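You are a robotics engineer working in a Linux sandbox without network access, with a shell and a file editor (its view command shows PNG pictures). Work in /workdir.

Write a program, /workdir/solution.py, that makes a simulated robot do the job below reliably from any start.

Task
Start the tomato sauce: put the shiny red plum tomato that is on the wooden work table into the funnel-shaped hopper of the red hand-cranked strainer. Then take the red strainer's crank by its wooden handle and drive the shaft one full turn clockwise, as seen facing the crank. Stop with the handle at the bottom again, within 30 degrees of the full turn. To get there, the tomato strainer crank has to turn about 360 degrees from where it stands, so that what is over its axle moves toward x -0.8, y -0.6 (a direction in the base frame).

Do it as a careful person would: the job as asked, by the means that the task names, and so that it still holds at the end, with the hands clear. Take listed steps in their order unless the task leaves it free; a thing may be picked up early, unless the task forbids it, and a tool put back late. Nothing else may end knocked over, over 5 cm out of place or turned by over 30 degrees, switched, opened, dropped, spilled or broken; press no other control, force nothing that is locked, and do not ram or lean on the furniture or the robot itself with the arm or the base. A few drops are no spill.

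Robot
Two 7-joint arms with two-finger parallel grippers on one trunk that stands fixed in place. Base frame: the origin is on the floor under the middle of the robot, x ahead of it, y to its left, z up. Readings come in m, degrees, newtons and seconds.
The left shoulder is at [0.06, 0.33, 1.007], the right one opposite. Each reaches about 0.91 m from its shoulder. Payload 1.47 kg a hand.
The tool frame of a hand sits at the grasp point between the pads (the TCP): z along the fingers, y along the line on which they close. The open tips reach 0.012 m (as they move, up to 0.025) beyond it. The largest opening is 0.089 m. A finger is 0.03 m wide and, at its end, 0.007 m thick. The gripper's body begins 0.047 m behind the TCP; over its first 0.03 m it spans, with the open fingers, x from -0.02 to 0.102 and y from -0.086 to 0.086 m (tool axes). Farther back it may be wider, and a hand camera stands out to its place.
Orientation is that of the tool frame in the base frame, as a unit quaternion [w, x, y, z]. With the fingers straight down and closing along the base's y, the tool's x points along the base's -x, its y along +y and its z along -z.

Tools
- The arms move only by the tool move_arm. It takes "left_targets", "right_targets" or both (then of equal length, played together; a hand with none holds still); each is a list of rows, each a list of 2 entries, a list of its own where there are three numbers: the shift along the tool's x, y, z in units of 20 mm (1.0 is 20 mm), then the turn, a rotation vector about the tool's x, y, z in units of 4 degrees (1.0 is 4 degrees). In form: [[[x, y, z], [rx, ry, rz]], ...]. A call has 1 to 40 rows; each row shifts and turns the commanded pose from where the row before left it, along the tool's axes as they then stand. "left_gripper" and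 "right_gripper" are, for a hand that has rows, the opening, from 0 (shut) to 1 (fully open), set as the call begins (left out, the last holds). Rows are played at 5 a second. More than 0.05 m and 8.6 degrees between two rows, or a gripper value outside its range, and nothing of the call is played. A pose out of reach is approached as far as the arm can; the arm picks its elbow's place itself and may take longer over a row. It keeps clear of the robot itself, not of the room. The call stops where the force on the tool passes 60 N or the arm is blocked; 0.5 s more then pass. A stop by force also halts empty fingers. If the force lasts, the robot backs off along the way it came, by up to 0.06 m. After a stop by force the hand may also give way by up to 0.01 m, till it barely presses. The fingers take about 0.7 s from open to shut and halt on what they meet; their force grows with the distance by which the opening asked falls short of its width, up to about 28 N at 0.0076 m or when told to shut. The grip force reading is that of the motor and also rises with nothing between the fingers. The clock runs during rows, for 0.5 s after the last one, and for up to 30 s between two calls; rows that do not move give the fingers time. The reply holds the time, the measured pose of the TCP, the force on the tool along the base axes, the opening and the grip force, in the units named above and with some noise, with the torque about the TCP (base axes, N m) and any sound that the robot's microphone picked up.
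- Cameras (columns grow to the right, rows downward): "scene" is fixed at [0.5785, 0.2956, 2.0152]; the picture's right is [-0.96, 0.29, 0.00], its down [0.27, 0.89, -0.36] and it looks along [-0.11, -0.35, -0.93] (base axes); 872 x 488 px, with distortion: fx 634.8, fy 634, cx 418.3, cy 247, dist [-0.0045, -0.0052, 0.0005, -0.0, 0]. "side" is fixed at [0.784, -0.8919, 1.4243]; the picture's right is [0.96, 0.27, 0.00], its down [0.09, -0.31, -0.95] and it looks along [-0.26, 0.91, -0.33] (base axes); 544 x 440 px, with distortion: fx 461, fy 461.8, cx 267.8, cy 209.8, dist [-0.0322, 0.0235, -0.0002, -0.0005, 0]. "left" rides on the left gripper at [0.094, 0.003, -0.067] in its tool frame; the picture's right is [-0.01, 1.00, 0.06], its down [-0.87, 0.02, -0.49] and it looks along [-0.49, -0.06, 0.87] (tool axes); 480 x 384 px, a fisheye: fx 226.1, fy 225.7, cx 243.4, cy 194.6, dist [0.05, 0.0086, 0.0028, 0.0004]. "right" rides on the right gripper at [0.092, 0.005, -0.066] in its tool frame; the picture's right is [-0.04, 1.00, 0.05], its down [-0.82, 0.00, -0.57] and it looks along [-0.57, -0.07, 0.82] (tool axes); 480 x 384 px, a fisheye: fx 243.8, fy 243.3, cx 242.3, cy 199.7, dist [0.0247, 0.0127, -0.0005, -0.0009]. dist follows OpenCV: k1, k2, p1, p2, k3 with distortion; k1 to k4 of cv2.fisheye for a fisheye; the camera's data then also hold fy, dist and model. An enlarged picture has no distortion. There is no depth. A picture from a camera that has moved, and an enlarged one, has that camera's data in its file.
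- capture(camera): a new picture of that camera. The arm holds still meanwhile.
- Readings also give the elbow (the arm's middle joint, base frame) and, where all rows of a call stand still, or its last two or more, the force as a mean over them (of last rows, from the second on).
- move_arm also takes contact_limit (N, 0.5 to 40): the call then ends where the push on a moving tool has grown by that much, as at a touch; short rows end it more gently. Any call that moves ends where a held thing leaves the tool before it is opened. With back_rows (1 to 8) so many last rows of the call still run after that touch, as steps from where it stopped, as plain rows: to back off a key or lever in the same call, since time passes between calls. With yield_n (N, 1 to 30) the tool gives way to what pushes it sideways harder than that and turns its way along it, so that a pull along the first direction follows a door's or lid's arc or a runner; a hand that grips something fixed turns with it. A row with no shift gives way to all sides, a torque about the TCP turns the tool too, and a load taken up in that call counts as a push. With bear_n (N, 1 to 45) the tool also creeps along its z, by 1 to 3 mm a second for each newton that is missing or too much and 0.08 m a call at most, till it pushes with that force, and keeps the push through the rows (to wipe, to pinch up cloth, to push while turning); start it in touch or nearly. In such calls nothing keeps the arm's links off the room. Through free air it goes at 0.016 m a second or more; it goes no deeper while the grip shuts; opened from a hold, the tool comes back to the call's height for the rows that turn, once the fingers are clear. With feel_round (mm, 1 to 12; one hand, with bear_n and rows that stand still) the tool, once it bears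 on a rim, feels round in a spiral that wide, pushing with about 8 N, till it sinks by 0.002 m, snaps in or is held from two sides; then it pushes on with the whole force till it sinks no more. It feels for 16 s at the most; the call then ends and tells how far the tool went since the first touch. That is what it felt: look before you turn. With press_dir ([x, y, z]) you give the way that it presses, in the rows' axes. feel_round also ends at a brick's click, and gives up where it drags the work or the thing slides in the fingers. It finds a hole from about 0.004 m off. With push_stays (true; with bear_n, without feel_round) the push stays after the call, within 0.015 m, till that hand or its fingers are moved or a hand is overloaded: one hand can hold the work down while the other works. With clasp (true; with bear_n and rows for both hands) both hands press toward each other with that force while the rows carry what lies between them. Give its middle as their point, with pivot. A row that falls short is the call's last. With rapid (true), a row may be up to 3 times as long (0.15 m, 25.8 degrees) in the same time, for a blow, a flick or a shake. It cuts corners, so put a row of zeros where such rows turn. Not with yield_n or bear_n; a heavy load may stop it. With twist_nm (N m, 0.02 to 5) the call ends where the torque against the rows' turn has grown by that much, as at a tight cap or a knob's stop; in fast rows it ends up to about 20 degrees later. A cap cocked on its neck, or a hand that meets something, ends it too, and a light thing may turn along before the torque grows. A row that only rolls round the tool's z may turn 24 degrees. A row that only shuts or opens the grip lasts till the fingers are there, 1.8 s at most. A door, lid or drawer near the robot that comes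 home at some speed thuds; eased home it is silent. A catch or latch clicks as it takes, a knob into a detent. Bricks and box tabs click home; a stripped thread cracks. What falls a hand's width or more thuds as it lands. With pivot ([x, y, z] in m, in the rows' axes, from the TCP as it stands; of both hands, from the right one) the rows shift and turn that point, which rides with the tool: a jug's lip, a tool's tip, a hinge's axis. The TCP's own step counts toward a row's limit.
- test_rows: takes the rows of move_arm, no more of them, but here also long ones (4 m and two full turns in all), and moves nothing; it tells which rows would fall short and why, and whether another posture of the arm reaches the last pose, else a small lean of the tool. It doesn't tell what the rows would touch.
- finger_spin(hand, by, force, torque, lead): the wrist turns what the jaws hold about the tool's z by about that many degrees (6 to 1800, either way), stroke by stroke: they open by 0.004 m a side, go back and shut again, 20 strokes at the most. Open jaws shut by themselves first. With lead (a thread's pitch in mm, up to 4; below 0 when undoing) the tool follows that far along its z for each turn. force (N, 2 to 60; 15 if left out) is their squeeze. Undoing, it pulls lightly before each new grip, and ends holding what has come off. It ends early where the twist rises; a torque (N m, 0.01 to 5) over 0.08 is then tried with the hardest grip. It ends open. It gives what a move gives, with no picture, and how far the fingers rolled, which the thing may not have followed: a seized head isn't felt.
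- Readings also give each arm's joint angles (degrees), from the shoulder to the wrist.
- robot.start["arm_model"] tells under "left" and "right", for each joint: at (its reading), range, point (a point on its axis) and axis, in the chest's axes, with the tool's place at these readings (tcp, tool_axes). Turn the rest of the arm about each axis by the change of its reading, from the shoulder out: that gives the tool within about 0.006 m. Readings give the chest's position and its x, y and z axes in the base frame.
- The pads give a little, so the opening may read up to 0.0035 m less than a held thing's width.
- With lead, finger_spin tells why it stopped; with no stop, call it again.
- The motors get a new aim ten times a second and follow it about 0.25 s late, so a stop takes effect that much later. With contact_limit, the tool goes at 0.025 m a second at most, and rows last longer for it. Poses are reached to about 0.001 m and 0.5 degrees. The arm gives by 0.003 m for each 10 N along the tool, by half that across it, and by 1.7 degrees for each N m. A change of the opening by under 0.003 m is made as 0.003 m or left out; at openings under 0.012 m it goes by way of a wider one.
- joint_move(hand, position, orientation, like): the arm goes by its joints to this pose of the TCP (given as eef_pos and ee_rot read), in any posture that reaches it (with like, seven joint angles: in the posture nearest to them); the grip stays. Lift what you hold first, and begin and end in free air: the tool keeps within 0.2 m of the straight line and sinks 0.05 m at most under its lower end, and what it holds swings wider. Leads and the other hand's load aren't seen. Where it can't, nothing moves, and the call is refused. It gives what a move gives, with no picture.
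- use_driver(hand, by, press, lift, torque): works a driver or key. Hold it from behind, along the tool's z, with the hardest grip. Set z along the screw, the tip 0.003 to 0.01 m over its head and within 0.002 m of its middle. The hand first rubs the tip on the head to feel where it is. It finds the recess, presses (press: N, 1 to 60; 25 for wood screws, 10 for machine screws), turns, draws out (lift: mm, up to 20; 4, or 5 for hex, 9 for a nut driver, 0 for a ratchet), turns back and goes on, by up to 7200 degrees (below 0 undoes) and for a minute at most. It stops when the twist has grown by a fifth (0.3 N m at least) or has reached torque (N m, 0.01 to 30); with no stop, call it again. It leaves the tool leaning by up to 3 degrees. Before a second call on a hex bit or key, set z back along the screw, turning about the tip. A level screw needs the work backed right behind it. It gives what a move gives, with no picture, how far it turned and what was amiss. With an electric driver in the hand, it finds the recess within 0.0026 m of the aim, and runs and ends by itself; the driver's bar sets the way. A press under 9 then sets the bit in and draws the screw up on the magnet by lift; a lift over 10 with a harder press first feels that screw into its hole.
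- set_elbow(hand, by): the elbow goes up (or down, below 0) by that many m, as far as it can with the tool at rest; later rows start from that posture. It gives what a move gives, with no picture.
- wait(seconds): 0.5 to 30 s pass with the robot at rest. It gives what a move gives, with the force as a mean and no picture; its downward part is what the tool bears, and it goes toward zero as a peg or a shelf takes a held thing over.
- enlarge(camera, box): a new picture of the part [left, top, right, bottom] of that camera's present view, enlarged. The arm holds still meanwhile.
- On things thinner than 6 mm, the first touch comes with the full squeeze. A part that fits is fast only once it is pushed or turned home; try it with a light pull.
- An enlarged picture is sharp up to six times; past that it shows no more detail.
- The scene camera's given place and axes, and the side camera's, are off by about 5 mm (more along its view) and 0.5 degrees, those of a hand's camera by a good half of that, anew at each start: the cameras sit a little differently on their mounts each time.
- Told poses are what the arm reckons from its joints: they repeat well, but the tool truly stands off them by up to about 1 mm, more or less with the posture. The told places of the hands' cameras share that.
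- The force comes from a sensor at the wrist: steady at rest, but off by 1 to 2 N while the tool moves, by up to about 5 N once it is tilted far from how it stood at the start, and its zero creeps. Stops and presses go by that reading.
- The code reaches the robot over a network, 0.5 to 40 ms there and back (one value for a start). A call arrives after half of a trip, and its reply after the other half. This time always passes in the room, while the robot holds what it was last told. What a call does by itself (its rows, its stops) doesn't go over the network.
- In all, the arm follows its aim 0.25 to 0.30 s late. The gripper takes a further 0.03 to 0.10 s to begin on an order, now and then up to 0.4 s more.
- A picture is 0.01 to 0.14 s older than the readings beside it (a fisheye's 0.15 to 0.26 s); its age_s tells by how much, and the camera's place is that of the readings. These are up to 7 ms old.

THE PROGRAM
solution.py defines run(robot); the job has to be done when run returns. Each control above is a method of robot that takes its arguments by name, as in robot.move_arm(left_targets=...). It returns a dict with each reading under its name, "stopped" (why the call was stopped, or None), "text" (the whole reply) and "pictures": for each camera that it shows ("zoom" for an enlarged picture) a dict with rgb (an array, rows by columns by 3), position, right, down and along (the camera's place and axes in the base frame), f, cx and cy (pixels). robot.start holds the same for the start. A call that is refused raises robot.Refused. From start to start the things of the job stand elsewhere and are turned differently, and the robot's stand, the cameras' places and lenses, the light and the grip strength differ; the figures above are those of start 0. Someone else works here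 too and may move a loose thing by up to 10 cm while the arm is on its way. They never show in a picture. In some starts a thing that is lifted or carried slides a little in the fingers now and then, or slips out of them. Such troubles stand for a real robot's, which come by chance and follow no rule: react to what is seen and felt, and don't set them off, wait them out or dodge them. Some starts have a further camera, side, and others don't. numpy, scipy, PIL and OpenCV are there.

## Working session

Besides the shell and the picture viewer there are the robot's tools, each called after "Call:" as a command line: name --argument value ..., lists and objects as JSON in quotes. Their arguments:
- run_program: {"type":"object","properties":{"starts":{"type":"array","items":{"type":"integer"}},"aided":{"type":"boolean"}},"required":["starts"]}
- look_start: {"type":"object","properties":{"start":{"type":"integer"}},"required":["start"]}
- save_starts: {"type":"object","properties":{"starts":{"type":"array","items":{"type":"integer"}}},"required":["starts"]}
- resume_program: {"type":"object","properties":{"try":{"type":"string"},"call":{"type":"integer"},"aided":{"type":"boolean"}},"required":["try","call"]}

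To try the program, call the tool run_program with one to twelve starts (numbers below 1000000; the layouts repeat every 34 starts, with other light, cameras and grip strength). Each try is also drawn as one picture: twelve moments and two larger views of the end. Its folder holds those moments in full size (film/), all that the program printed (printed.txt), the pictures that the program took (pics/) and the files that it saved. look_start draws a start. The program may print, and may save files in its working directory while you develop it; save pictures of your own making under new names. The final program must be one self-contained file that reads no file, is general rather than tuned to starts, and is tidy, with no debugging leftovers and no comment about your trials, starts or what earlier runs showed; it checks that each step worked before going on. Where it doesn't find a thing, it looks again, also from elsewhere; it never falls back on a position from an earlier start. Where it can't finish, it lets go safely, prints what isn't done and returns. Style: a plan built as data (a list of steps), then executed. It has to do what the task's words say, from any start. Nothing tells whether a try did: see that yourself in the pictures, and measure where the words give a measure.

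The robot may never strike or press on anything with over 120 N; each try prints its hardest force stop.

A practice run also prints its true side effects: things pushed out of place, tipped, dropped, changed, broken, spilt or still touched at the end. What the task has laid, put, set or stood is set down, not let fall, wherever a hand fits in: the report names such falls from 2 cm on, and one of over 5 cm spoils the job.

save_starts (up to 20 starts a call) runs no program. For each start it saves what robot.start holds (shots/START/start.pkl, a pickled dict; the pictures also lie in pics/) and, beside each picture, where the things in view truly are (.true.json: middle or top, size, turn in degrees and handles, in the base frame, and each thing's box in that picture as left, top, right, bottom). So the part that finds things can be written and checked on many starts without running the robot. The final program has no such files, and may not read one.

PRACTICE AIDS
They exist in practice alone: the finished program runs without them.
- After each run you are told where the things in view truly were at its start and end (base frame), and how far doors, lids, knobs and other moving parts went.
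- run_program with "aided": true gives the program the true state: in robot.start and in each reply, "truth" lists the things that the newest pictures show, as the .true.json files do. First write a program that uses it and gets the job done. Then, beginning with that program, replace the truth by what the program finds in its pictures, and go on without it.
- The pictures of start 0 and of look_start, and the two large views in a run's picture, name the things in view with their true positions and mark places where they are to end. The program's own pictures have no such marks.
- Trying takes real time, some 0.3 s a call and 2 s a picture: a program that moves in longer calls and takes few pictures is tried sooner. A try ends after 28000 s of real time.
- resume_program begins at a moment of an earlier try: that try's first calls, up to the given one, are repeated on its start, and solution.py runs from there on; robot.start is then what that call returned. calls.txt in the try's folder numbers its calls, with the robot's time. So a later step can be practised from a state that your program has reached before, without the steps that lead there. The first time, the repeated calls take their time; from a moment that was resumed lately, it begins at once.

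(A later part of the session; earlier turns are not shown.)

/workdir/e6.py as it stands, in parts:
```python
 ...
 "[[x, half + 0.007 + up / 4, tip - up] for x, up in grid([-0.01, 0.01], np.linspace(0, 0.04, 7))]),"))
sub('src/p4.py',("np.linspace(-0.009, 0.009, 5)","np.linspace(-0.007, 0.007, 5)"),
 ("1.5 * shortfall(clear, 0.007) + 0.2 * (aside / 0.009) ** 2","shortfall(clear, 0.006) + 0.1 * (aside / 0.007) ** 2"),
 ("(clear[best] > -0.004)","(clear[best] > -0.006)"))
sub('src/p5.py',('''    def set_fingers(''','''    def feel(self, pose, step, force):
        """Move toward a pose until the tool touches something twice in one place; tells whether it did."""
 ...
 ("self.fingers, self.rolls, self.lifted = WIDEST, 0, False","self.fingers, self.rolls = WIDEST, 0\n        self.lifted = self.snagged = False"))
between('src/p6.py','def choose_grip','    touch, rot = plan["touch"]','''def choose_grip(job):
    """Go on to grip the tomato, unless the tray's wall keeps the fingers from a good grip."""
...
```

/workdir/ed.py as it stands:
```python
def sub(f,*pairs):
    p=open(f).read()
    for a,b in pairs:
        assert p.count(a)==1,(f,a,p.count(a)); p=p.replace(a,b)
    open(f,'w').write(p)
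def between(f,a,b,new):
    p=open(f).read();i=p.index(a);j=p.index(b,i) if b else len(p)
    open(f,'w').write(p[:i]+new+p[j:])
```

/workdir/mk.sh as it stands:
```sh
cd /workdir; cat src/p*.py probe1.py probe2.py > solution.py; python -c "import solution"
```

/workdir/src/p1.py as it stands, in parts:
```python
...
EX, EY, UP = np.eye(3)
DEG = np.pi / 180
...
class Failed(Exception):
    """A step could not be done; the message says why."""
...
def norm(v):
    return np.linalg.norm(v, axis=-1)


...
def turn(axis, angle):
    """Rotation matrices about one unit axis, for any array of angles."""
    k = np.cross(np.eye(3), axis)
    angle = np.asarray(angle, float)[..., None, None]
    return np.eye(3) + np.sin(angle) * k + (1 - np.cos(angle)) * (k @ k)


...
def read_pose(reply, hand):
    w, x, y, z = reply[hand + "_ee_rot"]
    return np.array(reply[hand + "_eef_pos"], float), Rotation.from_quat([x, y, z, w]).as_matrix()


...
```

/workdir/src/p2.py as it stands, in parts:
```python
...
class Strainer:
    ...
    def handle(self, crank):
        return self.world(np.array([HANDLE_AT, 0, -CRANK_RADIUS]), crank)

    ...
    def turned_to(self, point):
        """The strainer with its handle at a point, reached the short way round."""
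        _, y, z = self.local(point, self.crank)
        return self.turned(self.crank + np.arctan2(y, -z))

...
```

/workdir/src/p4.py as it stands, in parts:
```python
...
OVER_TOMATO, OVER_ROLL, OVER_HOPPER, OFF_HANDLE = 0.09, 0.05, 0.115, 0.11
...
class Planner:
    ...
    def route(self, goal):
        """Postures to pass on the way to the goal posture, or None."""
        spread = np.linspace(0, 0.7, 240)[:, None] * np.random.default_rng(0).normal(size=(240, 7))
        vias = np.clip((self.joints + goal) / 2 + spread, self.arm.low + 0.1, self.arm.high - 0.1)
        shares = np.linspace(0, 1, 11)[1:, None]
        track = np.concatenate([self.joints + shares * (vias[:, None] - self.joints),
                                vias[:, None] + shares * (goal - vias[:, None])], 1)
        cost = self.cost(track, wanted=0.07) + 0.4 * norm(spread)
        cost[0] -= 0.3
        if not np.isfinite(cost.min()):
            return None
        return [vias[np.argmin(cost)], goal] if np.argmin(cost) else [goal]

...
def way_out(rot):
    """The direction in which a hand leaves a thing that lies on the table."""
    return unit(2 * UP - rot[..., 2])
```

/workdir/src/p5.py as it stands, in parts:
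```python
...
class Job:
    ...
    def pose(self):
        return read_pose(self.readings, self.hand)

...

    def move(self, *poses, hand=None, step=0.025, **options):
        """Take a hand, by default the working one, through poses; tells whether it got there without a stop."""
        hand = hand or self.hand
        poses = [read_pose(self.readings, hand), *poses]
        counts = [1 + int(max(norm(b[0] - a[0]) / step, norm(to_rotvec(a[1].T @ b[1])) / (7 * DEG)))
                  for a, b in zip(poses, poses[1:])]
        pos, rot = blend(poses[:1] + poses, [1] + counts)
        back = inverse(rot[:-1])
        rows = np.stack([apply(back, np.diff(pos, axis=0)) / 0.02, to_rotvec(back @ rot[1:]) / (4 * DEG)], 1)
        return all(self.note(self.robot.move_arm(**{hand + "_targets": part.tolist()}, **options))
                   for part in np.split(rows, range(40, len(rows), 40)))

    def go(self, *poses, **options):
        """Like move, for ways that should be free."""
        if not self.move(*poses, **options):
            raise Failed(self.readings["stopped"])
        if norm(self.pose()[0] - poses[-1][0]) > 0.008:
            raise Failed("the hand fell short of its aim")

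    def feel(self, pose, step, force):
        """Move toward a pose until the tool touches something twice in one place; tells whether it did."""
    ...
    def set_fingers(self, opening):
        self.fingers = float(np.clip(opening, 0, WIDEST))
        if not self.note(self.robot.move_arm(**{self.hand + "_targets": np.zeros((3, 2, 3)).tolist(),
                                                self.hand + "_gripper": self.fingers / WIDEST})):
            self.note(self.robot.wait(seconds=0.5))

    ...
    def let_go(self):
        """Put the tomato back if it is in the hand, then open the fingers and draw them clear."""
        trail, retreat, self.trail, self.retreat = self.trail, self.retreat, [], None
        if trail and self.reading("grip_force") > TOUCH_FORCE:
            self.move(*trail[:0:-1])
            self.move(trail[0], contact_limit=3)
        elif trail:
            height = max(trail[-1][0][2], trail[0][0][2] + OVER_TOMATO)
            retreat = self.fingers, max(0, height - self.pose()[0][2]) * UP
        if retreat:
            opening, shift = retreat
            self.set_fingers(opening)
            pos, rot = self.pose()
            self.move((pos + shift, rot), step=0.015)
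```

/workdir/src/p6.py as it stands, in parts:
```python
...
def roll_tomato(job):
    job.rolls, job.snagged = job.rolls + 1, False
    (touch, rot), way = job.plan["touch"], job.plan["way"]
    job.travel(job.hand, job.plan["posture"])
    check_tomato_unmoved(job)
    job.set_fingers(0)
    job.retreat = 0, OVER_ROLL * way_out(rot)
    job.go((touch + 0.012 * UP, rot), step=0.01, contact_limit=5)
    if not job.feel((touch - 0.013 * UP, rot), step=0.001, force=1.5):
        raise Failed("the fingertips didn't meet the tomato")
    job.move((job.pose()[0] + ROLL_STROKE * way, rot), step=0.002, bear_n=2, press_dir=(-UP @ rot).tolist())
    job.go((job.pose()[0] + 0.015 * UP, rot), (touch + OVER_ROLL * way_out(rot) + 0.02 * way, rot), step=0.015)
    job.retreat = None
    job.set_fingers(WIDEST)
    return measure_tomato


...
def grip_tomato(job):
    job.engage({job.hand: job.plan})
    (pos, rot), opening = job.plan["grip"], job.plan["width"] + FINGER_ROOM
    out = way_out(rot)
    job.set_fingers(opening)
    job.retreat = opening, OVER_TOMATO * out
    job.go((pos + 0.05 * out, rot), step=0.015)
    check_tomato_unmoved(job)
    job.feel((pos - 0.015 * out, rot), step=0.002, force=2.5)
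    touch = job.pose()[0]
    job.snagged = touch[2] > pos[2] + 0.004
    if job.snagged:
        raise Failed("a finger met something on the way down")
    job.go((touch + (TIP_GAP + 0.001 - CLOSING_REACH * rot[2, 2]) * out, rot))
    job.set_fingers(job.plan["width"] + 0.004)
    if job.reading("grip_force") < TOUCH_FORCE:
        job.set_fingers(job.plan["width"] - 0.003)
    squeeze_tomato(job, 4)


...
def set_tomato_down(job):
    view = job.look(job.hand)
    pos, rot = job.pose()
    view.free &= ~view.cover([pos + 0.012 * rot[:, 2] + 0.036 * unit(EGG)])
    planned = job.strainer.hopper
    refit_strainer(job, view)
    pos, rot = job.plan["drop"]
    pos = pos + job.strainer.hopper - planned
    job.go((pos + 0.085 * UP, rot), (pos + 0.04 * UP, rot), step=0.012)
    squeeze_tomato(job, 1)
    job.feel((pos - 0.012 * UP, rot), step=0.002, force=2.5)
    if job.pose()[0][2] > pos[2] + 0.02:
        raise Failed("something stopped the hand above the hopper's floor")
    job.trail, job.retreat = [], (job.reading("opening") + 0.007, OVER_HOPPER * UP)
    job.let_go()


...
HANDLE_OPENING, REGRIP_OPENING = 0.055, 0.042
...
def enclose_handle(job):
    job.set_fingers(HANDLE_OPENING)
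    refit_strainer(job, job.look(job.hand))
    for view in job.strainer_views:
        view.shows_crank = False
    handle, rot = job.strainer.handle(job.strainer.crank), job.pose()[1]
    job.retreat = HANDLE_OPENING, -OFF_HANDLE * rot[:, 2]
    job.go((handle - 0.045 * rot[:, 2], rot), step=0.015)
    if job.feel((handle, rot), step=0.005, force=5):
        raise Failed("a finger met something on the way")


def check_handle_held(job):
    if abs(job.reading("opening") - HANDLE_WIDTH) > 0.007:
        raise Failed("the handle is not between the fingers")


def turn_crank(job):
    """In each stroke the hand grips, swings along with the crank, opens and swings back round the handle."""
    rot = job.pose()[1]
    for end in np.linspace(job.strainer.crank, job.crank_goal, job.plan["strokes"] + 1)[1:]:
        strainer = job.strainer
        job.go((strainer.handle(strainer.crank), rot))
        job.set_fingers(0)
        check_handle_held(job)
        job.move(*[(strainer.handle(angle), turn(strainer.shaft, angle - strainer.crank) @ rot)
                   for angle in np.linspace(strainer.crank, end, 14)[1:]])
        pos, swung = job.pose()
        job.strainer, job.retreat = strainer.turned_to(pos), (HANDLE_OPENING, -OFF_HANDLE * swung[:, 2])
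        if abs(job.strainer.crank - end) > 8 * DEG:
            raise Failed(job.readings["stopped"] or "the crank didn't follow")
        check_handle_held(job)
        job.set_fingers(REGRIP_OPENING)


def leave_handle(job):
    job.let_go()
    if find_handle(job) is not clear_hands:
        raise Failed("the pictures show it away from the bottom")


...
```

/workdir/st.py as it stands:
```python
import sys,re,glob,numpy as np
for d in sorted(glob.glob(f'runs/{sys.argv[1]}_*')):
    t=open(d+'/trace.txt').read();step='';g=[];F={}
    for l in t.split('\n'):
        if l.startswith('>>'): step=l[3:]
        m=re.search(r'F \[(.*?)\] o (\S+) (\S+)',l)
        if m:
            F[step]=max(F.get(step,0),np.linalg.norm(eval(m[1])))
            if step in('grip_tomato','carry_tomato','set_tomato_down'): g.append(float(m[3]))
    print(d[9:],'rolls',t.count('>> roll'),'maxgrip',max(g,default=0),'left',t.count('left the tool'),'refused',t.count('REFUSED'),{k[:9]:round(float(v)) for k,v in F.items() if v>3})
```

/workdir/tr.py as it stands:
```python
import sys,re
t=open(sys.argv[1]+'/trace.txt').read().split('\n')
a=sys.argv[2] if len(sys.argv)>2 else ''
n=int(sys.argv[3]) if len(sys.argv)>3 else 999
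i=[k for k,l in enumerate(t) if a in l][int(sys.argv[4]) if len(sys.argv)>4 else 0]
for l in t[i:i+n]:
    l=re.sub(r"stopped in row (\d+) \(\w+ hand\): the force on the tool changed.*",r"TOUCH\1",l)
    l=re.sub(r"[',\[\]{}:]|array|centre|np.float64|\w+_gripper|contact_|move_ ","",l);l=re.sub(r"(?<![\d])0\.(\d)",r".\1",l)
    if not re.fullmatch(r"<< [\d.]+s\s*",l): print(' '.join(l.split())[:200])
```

Call:
run_program --starts '[221,223,226,231,233,234,235,237,228,229,244,246]'

```text
start 221: the program ran to its end; ended at 211 s after 106 calls; force stops 1, the hardest at 72 N; side effects: none; picture: runs/020_start221/film.png
truly, at the start (base frame, m): plum tomato middle [0.883, -0.323, 0.884], turned -133.0 degrees; tomato strainer hopper top [0.515, 0.065, 1.068], turned 43.0 degrees; tomato strainer crank middle [0.446, 0.14, 0.95], turned to 0.0 degrees (shut 0.0, open 360.0)
truly, at the end (base frame, m): plum tomato middle [0.513, 0.06, 1.089], turned -42.0 degrees; tomato strainer hopper top [0.515, 0.065, 1.068], turned 43.0 degrees; tomato strainer crank middle [0.449, 0.143, 0.95], turned to 363.2 degrees (shut 0.0, open 360.0)
truly, parts that move: tomato strainer crank turns from 0 (shut) to 360 (open) degrees: 0 at the start, 0 to 363.2 on the way, 363.2 at the end; nutcracker lever turns from 0 (shut) to 85 (open) degrees: -0 at the start, -0 to -0 on the way, -0 at the end
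Could not turn the crank once: the hand fell short of its aim
The tomato is in the hopper and the crank has made one full turn.

start 223: the program ran to its end; ended at 175 s after 99 calls; force stops 0; side effects: none; picture: runs/020_start223/film.png
truly, at the start (base frame, m): plum tomato middle [0.542, -0.547, 0.875], turned -175.0 degrees; tomato strainer hopper top [0.478, -0.187, 1.061], turned 7.0 degrees; tomato strainer crank middle [0.466, -0.086, 0.942], turned to 0.0 degrees (shut 0.0, open 360.0)
truly, at the end (base frame, m): plum tomato middle [0.482, -0.195, 1.078], turned -167.0 degrees; tomato strainer hopper top [0.478, -0.187, 1.061], turned 7.0 degrees; tomato strainer crank middle [0.469, -0.085, 0.942], turned to 362.0 degrees (shut 0.0, open 360.0)
truly, parts that move: tomato strainer crank turns from 0 (shut) to 360 (open) degrees: 0 at the start, -0.8 to 362 on the way, 362 at the end; nutcracker lever turns from 0 (shut) to 85 (open) degrees: -0 at the start, -0 to -0 on the way, -0 at the end
The tomato is in the hopper and the crank has made one full turn.

start 226: the program ran to its end; ended at 186 s after 101 calls; force stops 0; side effects: none; picture: runs/020_start226/film.png
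truly, at the start (base frame, m): plum tomato middle [0.745, -0.385, 0.875], turned -141.0 degrees; tomato strainer hopper top [0.399, 0.026, 1.06], turned 39.0 degrees; tomato strainer crank middle [0.334, 0.105, 0.942], turned to 0.0 degrees (shut 0.0, open 360.0)
truly, at the end (base frame, m): plum tomato middle [0.401, 0.022, 1.078], turned -132.0 degrees; tomato strainer hopper top [0.399, 0.026, 1.06], turned 39.0 degrees; tomato strainer crank middle [0.338, 0.108, 0.942], turned to 363.0 degrees (shut 0.0, open 360.0)
truly, parts that move: tomato strainer crank turns from 0 (shut) to 360 (open) degrees: 0 at the start, 0 to 363 on the way, 363 at the end; nutcracker lever turns from 0 (shut) to 85 (open) degrees: -0 at the start, -0 to -0 on the way, -0 at the end
The tomato is in the hopper and the crank has made one full turn.

start 231: the program ran to its end; ended at 181 s after 101 calls; force stops 0; side effects: none; picture: runs/020_start231/film.png
truly, at the start (base frame, m): plum tomato middle [0.722, -0.251, 0.88], turned -144.0 degrees; tomato strainer hopper top [0.495, 0.042, 1.066], turned 38.0 degrees; tomato strainer crank middle [0.432, 0.123, 0.948], turned to 0.0 degrees (shut 0.0, open 360.0)
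truly, at the end (base frame, m): plum tomato middle [0.494, 0.042, 1.084], turned 139.0 degrees; tomato strainer hopper top [0.495, 0.042, 1.066], turned 38.0 degrees; tomato strainer crank middle [0.435, 0.125, 0.948], turned to 362.9 degrees (shut 0.0, open 360.0)
truly, parts that move: tomato strainer crank turns from 0 (shut) to 360 (open) degrees: 0 at the start, 0 to 362.9 on the way, 362.9 at the end; nutcracker lever turns from 0 (shut) to 85 (open) degrees: -0 at the start, -0 to -0 on the way, -0 at the end
The tomato is in the hopper and the crank has made one full turn.

start 233: the program ran to its end; ended at 169 s after 98 calls; force stops 0; side effects: none; picture: runs/020_start233/film.png
truly, at the start (base frame, m): plum tomato middle [0.389, -0.855, 0.891], turned 178.0 degrees; tomato strainer hopper top [0.407, -0.297, 1.077], turned -5.0 degrees; tomato strainer crank middle [0.416, -0.195, 0.959], turned to 0.0 degrees (shut 0.0, open 360.0)
truly, at the end (base frame, m): plum tomato middle [0.408, -0.3, 1.095], turned 179.0 degrees; tomato strainer hopper top [0.407, -0.297, 1.077], turned -5.0 degrees; tomato strainer crank middle [0.418, -0.195, 0.959], turned to 361.3 degrees (shut 0.0, open 360.0)
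truly, parts that move: tomato strainer crank turns from 0 (shut) to 360 (open) degrees: 0 at the start, 0 to 361.3 on the way, 361.3 at the end; nutcracker lever turns from 0 (shut) to 85 (open) degrees: -0 at the start, -0 to -0 on the way, -0 at the end
The tomato is in the hopper and the crank has made one full turn.

start 234: the program ran to its end; ended at 173 s after 97 calls; force stops 0; side effects: none; picture: runs/020_start234/film.png
truly, at the start (base frame, m): plum tomato middle [0.422, -0.872, 0.88], turned 176.0 degrees; tomato strainer hopper top [0.432, -0.292, 1.065], turned -1.0 degrees; tomato strainer crank middle [0.435, -0.189, 0.947], turned to 0.0 degrees (shut 0.0, open 360.0)
truly, at the end (base frame, m): plum tomato middle [0.43, -0.294, 1.085], turned -179.0 degrees; tomato strainer hopper top [0.432, -0.292, 1.065], turned -1.0 degrees; tomato strainer crank middle [0.436, -0.189, 0.947], turned to 360.7 degrees (shut 0.0, open 360.0)
truly, parts that move: tomato strainer crank turns from 0 (shut) to 360 (open) degrees: 0 at the start, -0.4 to 360.7 on the way, 360.7 at the end; nutcracker lever turns from 0 (shut) to 85 (open) degrees: -0 at the start, -0 to -0 on the way, -0 at the end
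The tomato is in the hopper and the crank has made one full turn.

start 235: the program ran to its end; ended at 180 s after 99 calls; force stops 0; side effects: none; picture: runs/020_start235/film.png
truly, at the start (base frame, m): plum tomato middle [0.844, -0.23, 0.887], turned -135.0 degrees; tomato strainer hopper top [0.531, 0.11, 1.074], turned 44.0 degrees; tomato strainer crank middle [0.46, 0.184, 0.956], turned to 0.0 degrees (shut 0.0, open 360.0)
truly, at the end (base frame, m): plum tomato middle [0.537, 0.116, 1.091], turned -53.0 degrees; tomato strainer hopper top [0.531, 0.11, 1.074], turned 44.0 degrees; tomato strainer crank middle [0.462, 0.185, 0.956], turned to 361.4 degrees (shut 0.0, open 360.0)
truly, parts that move: tomato strainer crank turns from 0 (shut) to 360 (open) degrees: 0 at the start, 0 to 361.4 on the way, 361.4 at the end; nutcracker lever turns from 0 (shut) to 85 (open) degrees: -0 at the start, -0 to -0 on the way, -0 at the end
The tomato is in the hopper and the crank has made one full turn.

start 237: the program ran to its end; ended at 184 s after 98 calls; force stops 0; side effects: none; picture: runs/020_start237/film.png
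truly, at the start (base frame, m): plum tomato middle [0.836, -0.296, 0.881], turned -138.0 degrees; tomato strainer hopper top [0.516, 0.077, 1.066], turned 39.0 degrees; tomato strainer crank middle [0.452, 0.157, 0.948], turned to 0.0 degrees (shut 0.0, open 360.0)
truly, at the end (base frame, m): plum tomato middle [0.519, 0.08, 1.085], turned -45.0 degrees; tomato strainer hopper top [0.516, 0.077, 1.066], turned 39.0 degrees; tomato strainer crank middle [0.456, 0.159, 0.948], turned to 363.1 degrees (shut 0.0, open 360.0)
truly, parts that move: tomato strainer crank turns from 0 (shut) to 360 (open) degrees: 0 at the start, 0 to 363.1 on the way, 363.1 at the end; nutcracker lever turns from 0 (shut) to 85 (open) degrees: -0 at the start, -0 to -0 on the way, -0 at the end
The tomato is in the hopper and the crank has made one full turn.

start 228: the program ran to its end; ended at 0 s after 0 calls; force stops 0; side effects: none; picture: runs/020_start228/film.png
truly, at the start (base frame, m): plum tomato middle [1.291, 0.047, 0.877], turned -92.0 degrees; tomato strainer hopper top [0.683, 0.056, 1.061], turned 89.0 degrees; tomato strainer crank middle [0.581, 0.058, 0.943], turned to 0.0 degrees (shut 0.0, open 360.0)
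truly, at the end (base frame, m): plum tomato middle [1.291, 0.047, 0.877], turned -92.0 degrees; tomato strainer hopper top [0.683, 0.056, 1.061], turned 89.0 degrees; tomato strainer crank middle [0.581, 0.058, 0.943], turned to 0.0 degrees (shut 0.0, open 360.0)
truly, parts that move: tomato strainer crank turns from 0 (shut) to 360 (open) degrees: 0 at the start, 0 to 0 on the way, 0 at the end
Could not reach over the tomato: the tomato is out of both arms' reach
Could not reach over the tomato: the tomato is out of both arms' reach
Could not reach over the tomato: the tomato is out of both arms' reach
Could not reach over the tomato: the tomato is out of both arms' reach
Not done: reach over the tomato; measure the tomato; choose a grip; roll the tomato off the tray's wall; grip the tomato; carry the tomato to the hopper; set the tomato down in the hopper; see the tomato lie in the hopper; find the handle; reach for the handle; put the fingers round the handle; turn the crank once; leave the handle at the bottom; take the hands away.

start 229: the program ran to its end; ended at 204 s after 114 calls; force stops 0; side effects: none; picture: runs/020_start229/film.png
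truly, at the start (base frame, m): plum tomato middle [0.747, -0.158, 0.88], turned -131.0 degrees; tomato strainer hopper top [0.372, 0.114, 1.065], turned 52.0 degrees; tomato strainer crank middle [0.292, 0.178, 0.947], turned to 0.0 degrees (shut 0.0, open 360.0)
truly, at the end (base frame, m): plum tomato middle [0.377, 0.117, 1.083], turned -94.0 degrees; tomato strainer hopper top [0.372, 0.114, 1.065], turned 52.0 degrees; tomato strainer crank middle [0.294, 0.181, 0.947], turned to 363.0 degrees (shut 0.0, open 360.0)
truly, parts that move: tomato strainer crank turns from 0 (shut) to 360 (open) degrees: 0 at the start, -0.3 to 363 on the way, 363 at the end; nutcracker lever turns from 0 (shut) to 85 (open) degrees: -0 at the start, -0 to -0 on the way, -0 at the end
The tomato is in the hopper and the crank has made one full turn.

start 244: the program ran to its end; ended at 190 s after 101 calls; force stops 0; side effects: none; picture: runs/020_start244/film.png
truly, at the start (base frame, m): plum tomato middle [0.826, -0.284, 0.894], turned -133.0 degrees; tomato strainer hopper top [0.473, 0.094, 1.079], turned 41.0 degrees; tomato strainer crank middle [0.406, 0.172, 0.96], turned to 0.0 degrees (shut 0.0, open 360.0)
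truly, at the end (base frame, m): plum tomato middle [0.473, 0.1, 1.097], turned -48.0 degrees; tomato strainer hopper top [0.473, 0.094, 1.079], turned 41.0 degrees; tomato strainer crank middle [0.408, 0.173, 0.96], turned to 361.1 degrees (shut 0.0, open 360.0)
truly, parts that move: tomato strainer crank turns from 0 (shut) to 360 (open) degrees: 0 at the start, -0.3 to 361.2 on the way, 361.1 at the end; nutcracker lever turns from 0 (shut) to 85 (open) degrees: -0 at the start, -0 to -0 on the way, -0 at the end
The tomato is in the hopper and the crank has made one full turn.

start 246: the program ran to its end; ended at 182 s after 101 calls; force stops 0; side effects: none; picture: runs/020_start246/film.png
truly, at the start (base frame, m): plum tomato middle [0.766, -0.199, 0.881], turned -140.0 degrees; tomato strainer hopper top [0.519, 0.058, 1.066], turned 43.0 degrees; tomato strainer crank middle [0.449, 0.133, 0.948], turned to 0.0 degrees (shut 0.0, open 360.0)
truly, at the end (base frame, m): plum tomato middle [0.527, 0.062, 1.084], turned -50.0 degrees; tomato strainer hopper top [0.519, 0.058, 1.066], turned 43.0 degrees; tomato strainer crank middle [0.453, 0.136, 0.948], turned to 363.4 degrees (shut 0.0, open 360.0)
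truly, parts that move: tomato strainer crank turns from 0 (shut) to 360 (open) degrees: 0 at the start, 0 to 363.5 on the way, 363.4 at the end; nutcracker lever turns from 0 (shut) to 85 (open) degrees: -0 at the start, -0 to -0 on the way, -0 at the end
The tomato is in the hopper and the crank has made one full turn.
```

```bash
cd /workdir && python st.py 020; python tr.py runs/020_start221 reach_tomato 12; echo ...; python tr.py runs/020_start221 reach_handle 80
```

```text
start221 rolls 0 maxgrip 9.3 left 0 refused 2 {'reach_han': 3, 'turn_cran': 14}
start223 rolls 1 maxgrip 8.7 left 0 refused 0 {'turn_cran': 9}
start226 rolls 1 maxgrip 8.5 left 0 refused 0 {'turn_cran': 9}
start228 rolls 0 maxgrip 0 left 0 refused 0 {}
start229 rolls 2 maxgrip 10.0 left 0 refused 0 {'turn_cran': 6}
start231 rolls 1 maxgrip 10.0 left 0 refused 0 {'turn_cran': 11}
start233 rolls 1 maxgrip 9.9 left 0 refused 0 {'turn_cran': 7}
start234 rolls 1 maxgrip 9.2 left 0 refused 0 {'turn_cran': 7}
start235 rolls 1 maxgrip 10.1 left 0 refused 0 {'turn_cran': 5}
start237 rolls 1 maxgrip 10.4 left 0 refused 0 {'turn_cran': 6}
start244 rolls 1 maxgrip 10.3 left 0 refused 0 {'turn_cran': 11}
start246 rolls 1 maxgrip 9.7 left 1 refused 0 {'turn_cran': 6}
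>> reach_tomato
# 1 joint_move REFUSED it found no way there; nothing moved
# 2 r 24.0 .5928 -.549 1.3318 F -.1 .0 -.6 o .0888 .1 q -20 14 10 48 -23 89 94 limit 12
# 3 joint r 25.5 .8635 -.3064 .9817 F .0 -.7 .4 o .0888 .0 q 2 53 11 47 -44 54 61
<< 3.8s cost 1.07 tilt 40 off 0 width .0414 local -.0022 -0. .0092
>> measure_tomato
# 5 capture right
# 6 r 27.9 .8254 -.3589 .9959 F .7 .1 -.2 o .0888 .0 q -4 39 11 69 -44 46 62
# 8 capture right
<< .2s (( .8819 -.3222 .8879 2.5258 .0257 1.068 .0521) ( .8396 -.3341 .8635 .7592 .0856 .0726))
>> choose_grip
<< 4.2s cost .98 tilt 40 off 0 width .0427 local -.0017 -0. .0084
...
>> reach_handle
# 42 joint r 88.1 .3437 -.2523 1.3257 F .5 .4 -.8 o .0888 .2 q 13 -11 1 64 0 127 134
# 43 joint l 91.5 .3798 .3695 1.082 F 1.1 -.1 .3 o .0888 .0 q 2 -3 -27 105 22 113 -16
# 44 joint l 94.8 .4433 .2443 .9885 F 1.0 -.5 .2 o .0888 .0 q -7 -4 -6 127 47 84 114
<< 1.9s cost 2.00
>> enclose_handle
# 45 l 96.1 .4433 .2446 .9891 F 1.2 -.6 .2 o .0547 .1 q -7 -4 -6 127 47 84 114 .055
# 47 capture left
# 48 l 99.4 .4366 .1938 .9463 F 1.6 -.1 .3 o .0547 .1 q -3 -3 -2 134 52 75 113
# 49 l 101.8 .433 .1589 .9202 F 1.5 -.2 -.1 o .0547 .1 q 0 -1 0 136 57 69 111 limit 5
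<< .8s .4706 .1166 1.0349 5.454 -.0009 1.0015
>> turn_crank
# 50 l 102.5 .4318 .1585 .9203 F 1.3 -.2 .1 o .0547 .0 q 0 -1 0 137 57 69 111
# 51 l 104.0 .432 .1587 .921 F 1.2 -.3 2.8 o .0248 21.5 q 0 -1 0 137 57 69 111 .0
# 52 l 107.2 .5024 .2239 .9784 F -11.5 -4.0 7.0 o .0248 21.9 q -1 -21 14 148 31 22 116
# 53 l 108.9 .5023 .2238 .9783 F -.3 -1.2 .2 o .0424 .2 q -1 -21 14 148 31 22 116 .042
# 54 l 111.3 .5094 .228 .9743 F 1.6 -.3 .1 o .0424 .1 q -7 7 -2 116 49 81 116
# 55 l 112.6 .505 .2243 .9769 F -9.3 -3.1 7.6 o .0253 22.4 q -7 7 -2 116 49 82 116 .0
# 56 l 115.7 .5066 .2259 1.0881 F -4.4 -3.9 -2.1 o .0253 22.1 q -4 -28 13 135 20 40 126
# 57 l 117.5 .5065 .2258 1.0881 F .0 -1.2 .5 o .0416 .0 q -4 -28 13 135 20 40 126 .042
# 58 l 119.8 .5087 .2299 1.0918 F 1.2 .2 .2 o .0416 .1 q -6 1 -5 105 48 93 127
# 59 l 121.3 .5109 .2326 1.0924 F 4.9 3.1 .2 o .0256 21.4 q -6 1 -5 105 48 93 127 .0
# 60 l 124.5 .4305 .1577 1.1595 F .3 3.8 10.8 o .0256 21.2 q -3 -43 21 133 19 52 138
# 61 l 126.2 .4305 .1577 1.1595 F -.1 -1.3 .5 o .0419 .0 q -3 -43 21 133 19 52 138 .042
# 62 l 128.8 .4295 .1546 1.1418 F 1.5 -.7 .0 o .0419 .1 q 0 -14 -2 115 50 92 138
Could not turn the crank once the hand fell short of its aim
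# 63 l 130.1 .4295 .1547 1.1416 F 1.4 -.4 .2 o .0552 .0 q 0 -14 -2 115 50 92 138 .055
# 64 l 131.9 .3926 .1566 1.1656 F 2.8 .3 -3.3 o .0616 1.1 q 0 -17 -3 116 50 99 143 stopped in row 7 (left hand) the force on the tool passed its limit at 72 N (the readings are from after the
>> find_handle
# 66 capture scene
# 68 capture right
# 70 capture left
# 72 capture side
<< .3s .4706 .1166 1.0349 5.454 3.2725 1.0015
>> reach_handle
# 73 joint l 139.1 .1428 .4394 1.4559 F 1.1 -1.5 .5 o .0608 .1 q -52 -34 -38 94 74 131 129
# 74 joint_move REFUSED it found no way there; nothing moved
# 75 l 160.8 -.3292 .3174 1.3386 F 1.9 -2.6 .2 o .0608 .0 q -46 -72 -88 76 73 130 130 limit 12
# 76 joint l 162.5 .1393 .4465 1.4636 F .2 -2.1 .5 o .0608 .1 q -28 -43 -40 89 58 117 137
# 77 joint l 164.2 .4446 .2433 1.198 F 1.4 -.2 .6 o .0608 .1 q -8 -2 -11 100 55 115 140
<< 1.0s cost .52
>> enclose_handle
# 78 l 165.5 .4445 .2445 1.1978 F 1.6 -.2 .1 o .0547 .0 q -8 -2 -11 100 55 115 140 .055
# 80 capture left
# 81 l 168.8 .4328 .1885 1.1694 F 1.6 -.1 .2 o .0547 .1 q -4 -8 -6 110 56 105 140
# 82 l 171.2 .4236 .1502 1.1486 F 1.5 -.4 .1 o .0547 .1 q -2 -10 -3 116 58 99 140 limit 5
<< .8s .4706 .116 1.0345 5.4578 3.2412 .9978
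>> turn_crank
# 83 l 171.9 .4236 .1503 1.1486 F 1.5 -.4 .2 o .0547 .0 q -2 -10 -3 116 58 99 140
# 84 l 173.4 .4231 .1499 1.1502 F .4 -.5 3.6 o .0248 21.9 q -2 -11 -3 116 58 99 140 .0
# 85 l 176.6 .3542 .0856 1.0862 F -7.6 -3.4 5.7 o .0248 21.6 q -3 -49 29 141 40 60 140
# 86 l 178.5 .3541 .0855 1.0861 F .2 -.9 .4 o .0424 .0 q -3 -49 29 141 40 60 140 .042
# 87 l 180.9 .3591 .0907 1.0817 F 1.6 -.4 .2 o .0424 .1 q -1 -21 5 137 63 88 136
# 88 l 182.4 .356 .0879 1.0825 F -6.2 -2.5 5.7 o .0253 21.8 q -1 -22 5 137 63 88 136 .0
# 89 l 185.5 .3626 .0942 .9714 F -3.1 -3.6 1.8 o .0253 21.8 q 0 -43 36 156 50 40 132
# 90 l 187.3 .3626 .0943 .9712 F -.2 -.8 .5 o .0424 .1 q 0 -43 36 156 50 40 132 .042
# 91 l 189.6 .3639 .0946 .9704 F 1.6 .0 -.1 o .0424 .1 q -2 -11 8 144 66 79 120
# 92 l 191.2 .3638 .0949 .9699 F 1.1 .3 -.3 o .0253 21.6 q -2 -11 8 144 66 79 120 .0
# 93 l 194.3 .435 .1612 .9233 F -3.4 4.0 5.5 o .0253 21.7 q -2 -23 24 153 51 29 113
# 94 l 196.1 .4349 .1611 .9233 F -.2 -.5 .3 o .0424 .0 q -2 -23 24 153 51 29 113 .042
>> leave_handle
# 95 l 197.4 .4349 .1611 .9233 F -.2 -.6 .3 o .0552 .0 q -2 -23 24 153 51 29 113 .055
# 96 l 199.5 .3985 .201 1.015 F -.4 -.9 -.1 o .0552 .1 q -7 -43 16 152 39 52 120
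# 98 capture scene
# 100 capture right
# 102 capture left
# 104 capture side
<< .3s .4706 .116 1.0345 5.4578 6.3355 .9978
>> clear_hands
# 105 joint l 207.6 .3733 .3196 1.105 F .3 -.1 .3 o .0552 .0 q -6 -22 -6 117 18 97 -14
# 106 joint l 210.7 .2983 .1165 1.3264 F .1 .2 .5 o .0552 .2 q 31 -6 8 59 1 127 -139
The tomato is in the hopper and the crank has made one full turn.
```

```bash
cd /workdir && grep -n "left the tool" runs/020_start246/trace.txt | cut -c1-330; python tr.py runs/020_start246 roll_tomato 45
```

```text
43:   # 32 move_ r 64.6 [0.7566, -0.2122, 0.8924] F [0.0, -0.2, 0.7] o 0.0389 1.9 q [5, 48, 4, 60, 3, 65, 44] {'right_gripper': 0.0377} stopped in row 3 (right hand): the held thing left the tool; the commanded pose is now the measured one
>> roll_tomato
# 8 joint r 21.9 .7694 -.1916 .9781 F .0 -.1 .4 o .0888 .1 q 4 41 11 62 -8 61 3
# 10 capture right
# 11 r 24.7 .7693 -.1918 .9782 F .0 -.1 -.1 o .0 18.7 q 4 41 11 62 -8 61 3 .0
# 12 r 26.8 .7741 -.191 .9415 F .1 .0 .2 o .0 18.8 q 4 42 10 65 -8 56 3 limit 5
# 13 r 30.6 .7745 -.1909 .9268 F .0 .0 .5 o .0 18.9 q 4 43 10 66 -8 54 3 limit 1.5 TOUCH17
# 14 r 31.7 .7743 -.191 .9265 F -.1 -.5 .5 o .0 18.4 q 4 43 10 66 -8 54 3 limit 1.5 TOUCH3
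# 15 r 36.3 .754 -.2256 .9208 F .1 .0 .2 o .0 18.6 q 0 37 11 77 -7 49 0 bear_n 2
# 16 r 38.0 .7586 -.2094 .9785 F .0 -.1 .2 o .0 18.5 q 2 37 11 68 -7 58 1
# 17 r 39.7 .7586 -.2094 .9783 F .0 -.1 .2 o .0888 .1 q 2 37 11 68 -7 58 1 .0888
>> measure_tomato
# 19 capture right
# 20 r 42.1 .7721 -.2727 .9938 F .0 -.2 .2 o .0888 .1 q -2 38 11 63 -5 62 -5
# 22 capture right
<< .2s (( .7617 -.2056 .8809 2.4836 .0368 1.0182 .2055) ( .7371 -.2496 .8576 .7128 .0877 .061 ))
>> choose_grip
<< 4.2s cost 1.37 tilt 8 off 0 width .0407 local 0. -.0064 .0112
>> grip_tomato
# 23 joint r 49.5 .7533 -.2155 .9804 F .0 .0 .3 o .0888 .0 q 5 48 4 46 3 79 45
# 24 r 51.0 .754 -.2157 .9814 F .1 -.3 .3 o .0568 .1 q 5 48 4 45 3 79 45 .0567
# 25 r 52.1 .7552 -.2144 .9414 F -.1 -.2 .6 o .0568 .0 q 5 46 4 55 3 71 45
# 27 capture right
# 28 r 59.8 .7569 -.212 .8874 F -.1 .1 1.4 o .0568 .0 q 5 48 4 60 3 64 44 limit 2.5 TOUCH31
# 29 r 60.9 .7569 -.212 .8874 F .2 .0 .8 o .0568 .3 q 5 48 4 60 3 64 44 limit 2.5 TOUCH3
# 30 r 61.6 .7567 -.2122 .8925 F -.2 -.3 .2 o .0568 .2 q 5 48 4 60 3 65 44
# 31 r 62.9 .7566 -.2122 .8923 F .1 -.1 .4 o .0448 .0 q 5 48 4 60 3 65 44 .0447
# 32 r 64.6 .7566 -.2122 .8924 F .0 -.2 .7 o .0389 1.9 q 5 48 4 60 3 65 44 .0377 stopped in row 3 (right hand) the held thing left the tool; the commanded pose is now the measured one
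# 34 r 66.7 .7566 -.2122 .8927 F .0 .0 .8 o .0375 8.2 q 5 48 4 60 3 65 44 .0346
>> carry_tomato
# 35 r 68.2 .7534 -.2159 .9808 F .1 -.5 -1.0 o .0375 8.0 q 5 48 4 45 3 79 45
# 36 r 71.8 .5817 -.2124 1.2076 F .2 .2 -.6 o .0375 7.9 q 3 9 7 68 4 92 26
# 37 r 72.9 .5818 -.2125 1.2078 F -.1 -.1 -.1 o .0372 9.3 q 3 9 7 67 4 92 26 .0337
# 38 r 76.2 .5221 .0599 1.2179 F -.3 -.3 -.2 o .0372 8.7 q 24 19 22 56 -9 86 4
>> set_tomato_down
# 40 capture right
# 41 r 79.9 .5214 .0597 1.1439 F .0 -.1 -.4 o .0372 9.2 q 21 12 22 79 -5 71 3
# 42 r 85.3 .5218 .0604 1.0992 F -.4 -.2 .6 o .0372 8.9 q 20 11 22 87 -5 63 3 limit 2.5 TOUCH25
# 43 r 86.4 .5218 .0604 1.0992 F -.2 -.2 1.1 o .0372 9.7 q 20 11 22 87 -5 63 3 limit 2.5 TOUCH3
# 44 r 87.8 .5217 .0604 1.0991 F -.6 -.2 .4 o .0445 .0 q 20 11 22 87 -5 63 3 .0442
# 45 r 89.9 .5214 .0608 1.2143 F .1 .1 .1 o .0445 .1 q 25 19 22 57 -9 86 4
<< .8s .472 .1104 1.0324 5.4616 .0034 1.0015
>> check_hopper
```

```bash
cd /workdir && export OMP_NUM_THREADS=1 && python - <<'E'
from ed import *
sub('src/p5.py',
('''    def move(self, *poses, hand=None, step=0.025, **options):
        """Take a hand, by default the working one, through poses; tells whether it got there without a stop."""
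        hand = hand or self.hand
        poses = [read_pose(self.readings, hand), *poses]
''','''    def move(self, *poses, hand=None, aim=None, step=0.025, **options):
        """Take a hand, by default the working one, through poses; tells whether it got there without a stop.

        Rows count from the commanded pose: give it as aim where a load has pushed the tool off it.
        """
        hand = hand or self.hand
        poses = [aim or read_pose(self.readings, hand), *poses]
'''),
('''            retreat = self.fingers, max(0, height - self.pose()[0][2]) * UP
''','''            retreat = self.fingers, max(0, height - self.pose()[0][2]) * UP @ self.pose()[1]
'''),
('''            self.move((pos + shift, rot), step=0.015)
''','''            self.feel((pos + rot @ shift, rot), step=0.005, force=10)
'''),
('''        """Put the tomato back if it is in the hand, then open the fingers and draw them clear."""
''','''        """Put the tomato back along its trail if it is in the hand, then open the fingers and draw them clear.

        retreat holds the opening for that and the shift, in the tool's axes.
        """
'''))
sub('src/p6.py',
('job.retreat = 0, OVER_ROLL * way_out(rot)\n','job.retreat = 0, OVER_ROLL * way_out(rot) @ rot\n'),
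('job.retreat = opening, OVER_TOMATO * out\n','job.retreat = opening, OVER_TOMATO * out @ rot\n'),
('+ 0.007, OVER_HOPPER * UP)','+ 0.007, OVER_HOPPER * UP @ rot)'),
('job.retreat = HANDLE_OPENING, -OFF_HANDLE * rot[:, 2]\n','job.retreat = HANDLE_OPENING, -OFF_HANDLE * UP\n'))
between('src/p6.py','def turn_crank(job):','def leave_handle','''def turn_crank(job):
    """In each stroke the hand grips, swings along with the crank, opens and swings back round the handle."""
    aim = job.pose()
    rot = aim[1]
    for end in np.linspace(job.strainer.crank, job.crank_goal, job.plan["strokes"] + 1)[1:]:
        strainer = job.strainer
        arc = [(strainer.handle(angle), turn(strainer.shaft, angle - strainer.crank) @ rot)
               for angle in np.linspace(strainer.crank, end, 14)]
        job.go(arc[0], aim=aim)
        aim = job.pose()
        job.set_fingers(0)
        check_handle_held(job)
        aim = arc[-1] if job.move(*arc[1:], aim=aim) else job.pose()
        job.strainer = strainer.turned_to(job.pose()[0])
        if abs(job.strainer.crank - end) > 8 * DEG:
            raise Failed(job.readings["stopped"] or "the crank didn't follow")
        check_handle_held(job)
        job.set_fingers(REGRIP_OPENING)


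''')
sub('src/p4.py',
('''        cost = self.cost(track, wanted=0.07) + 0.4 * norm(spread)
''','''        length = norm(np.diff(self.arm.pose(track)[0], axis=1)).sum(1)
        cost = np.where(length < length[0] + 0.4, self.cost(track, wanted=0.07) + 0.4 * norm(spread), np.inf)
'''))
E
sh mk.sh
```

```text
(no output)
```

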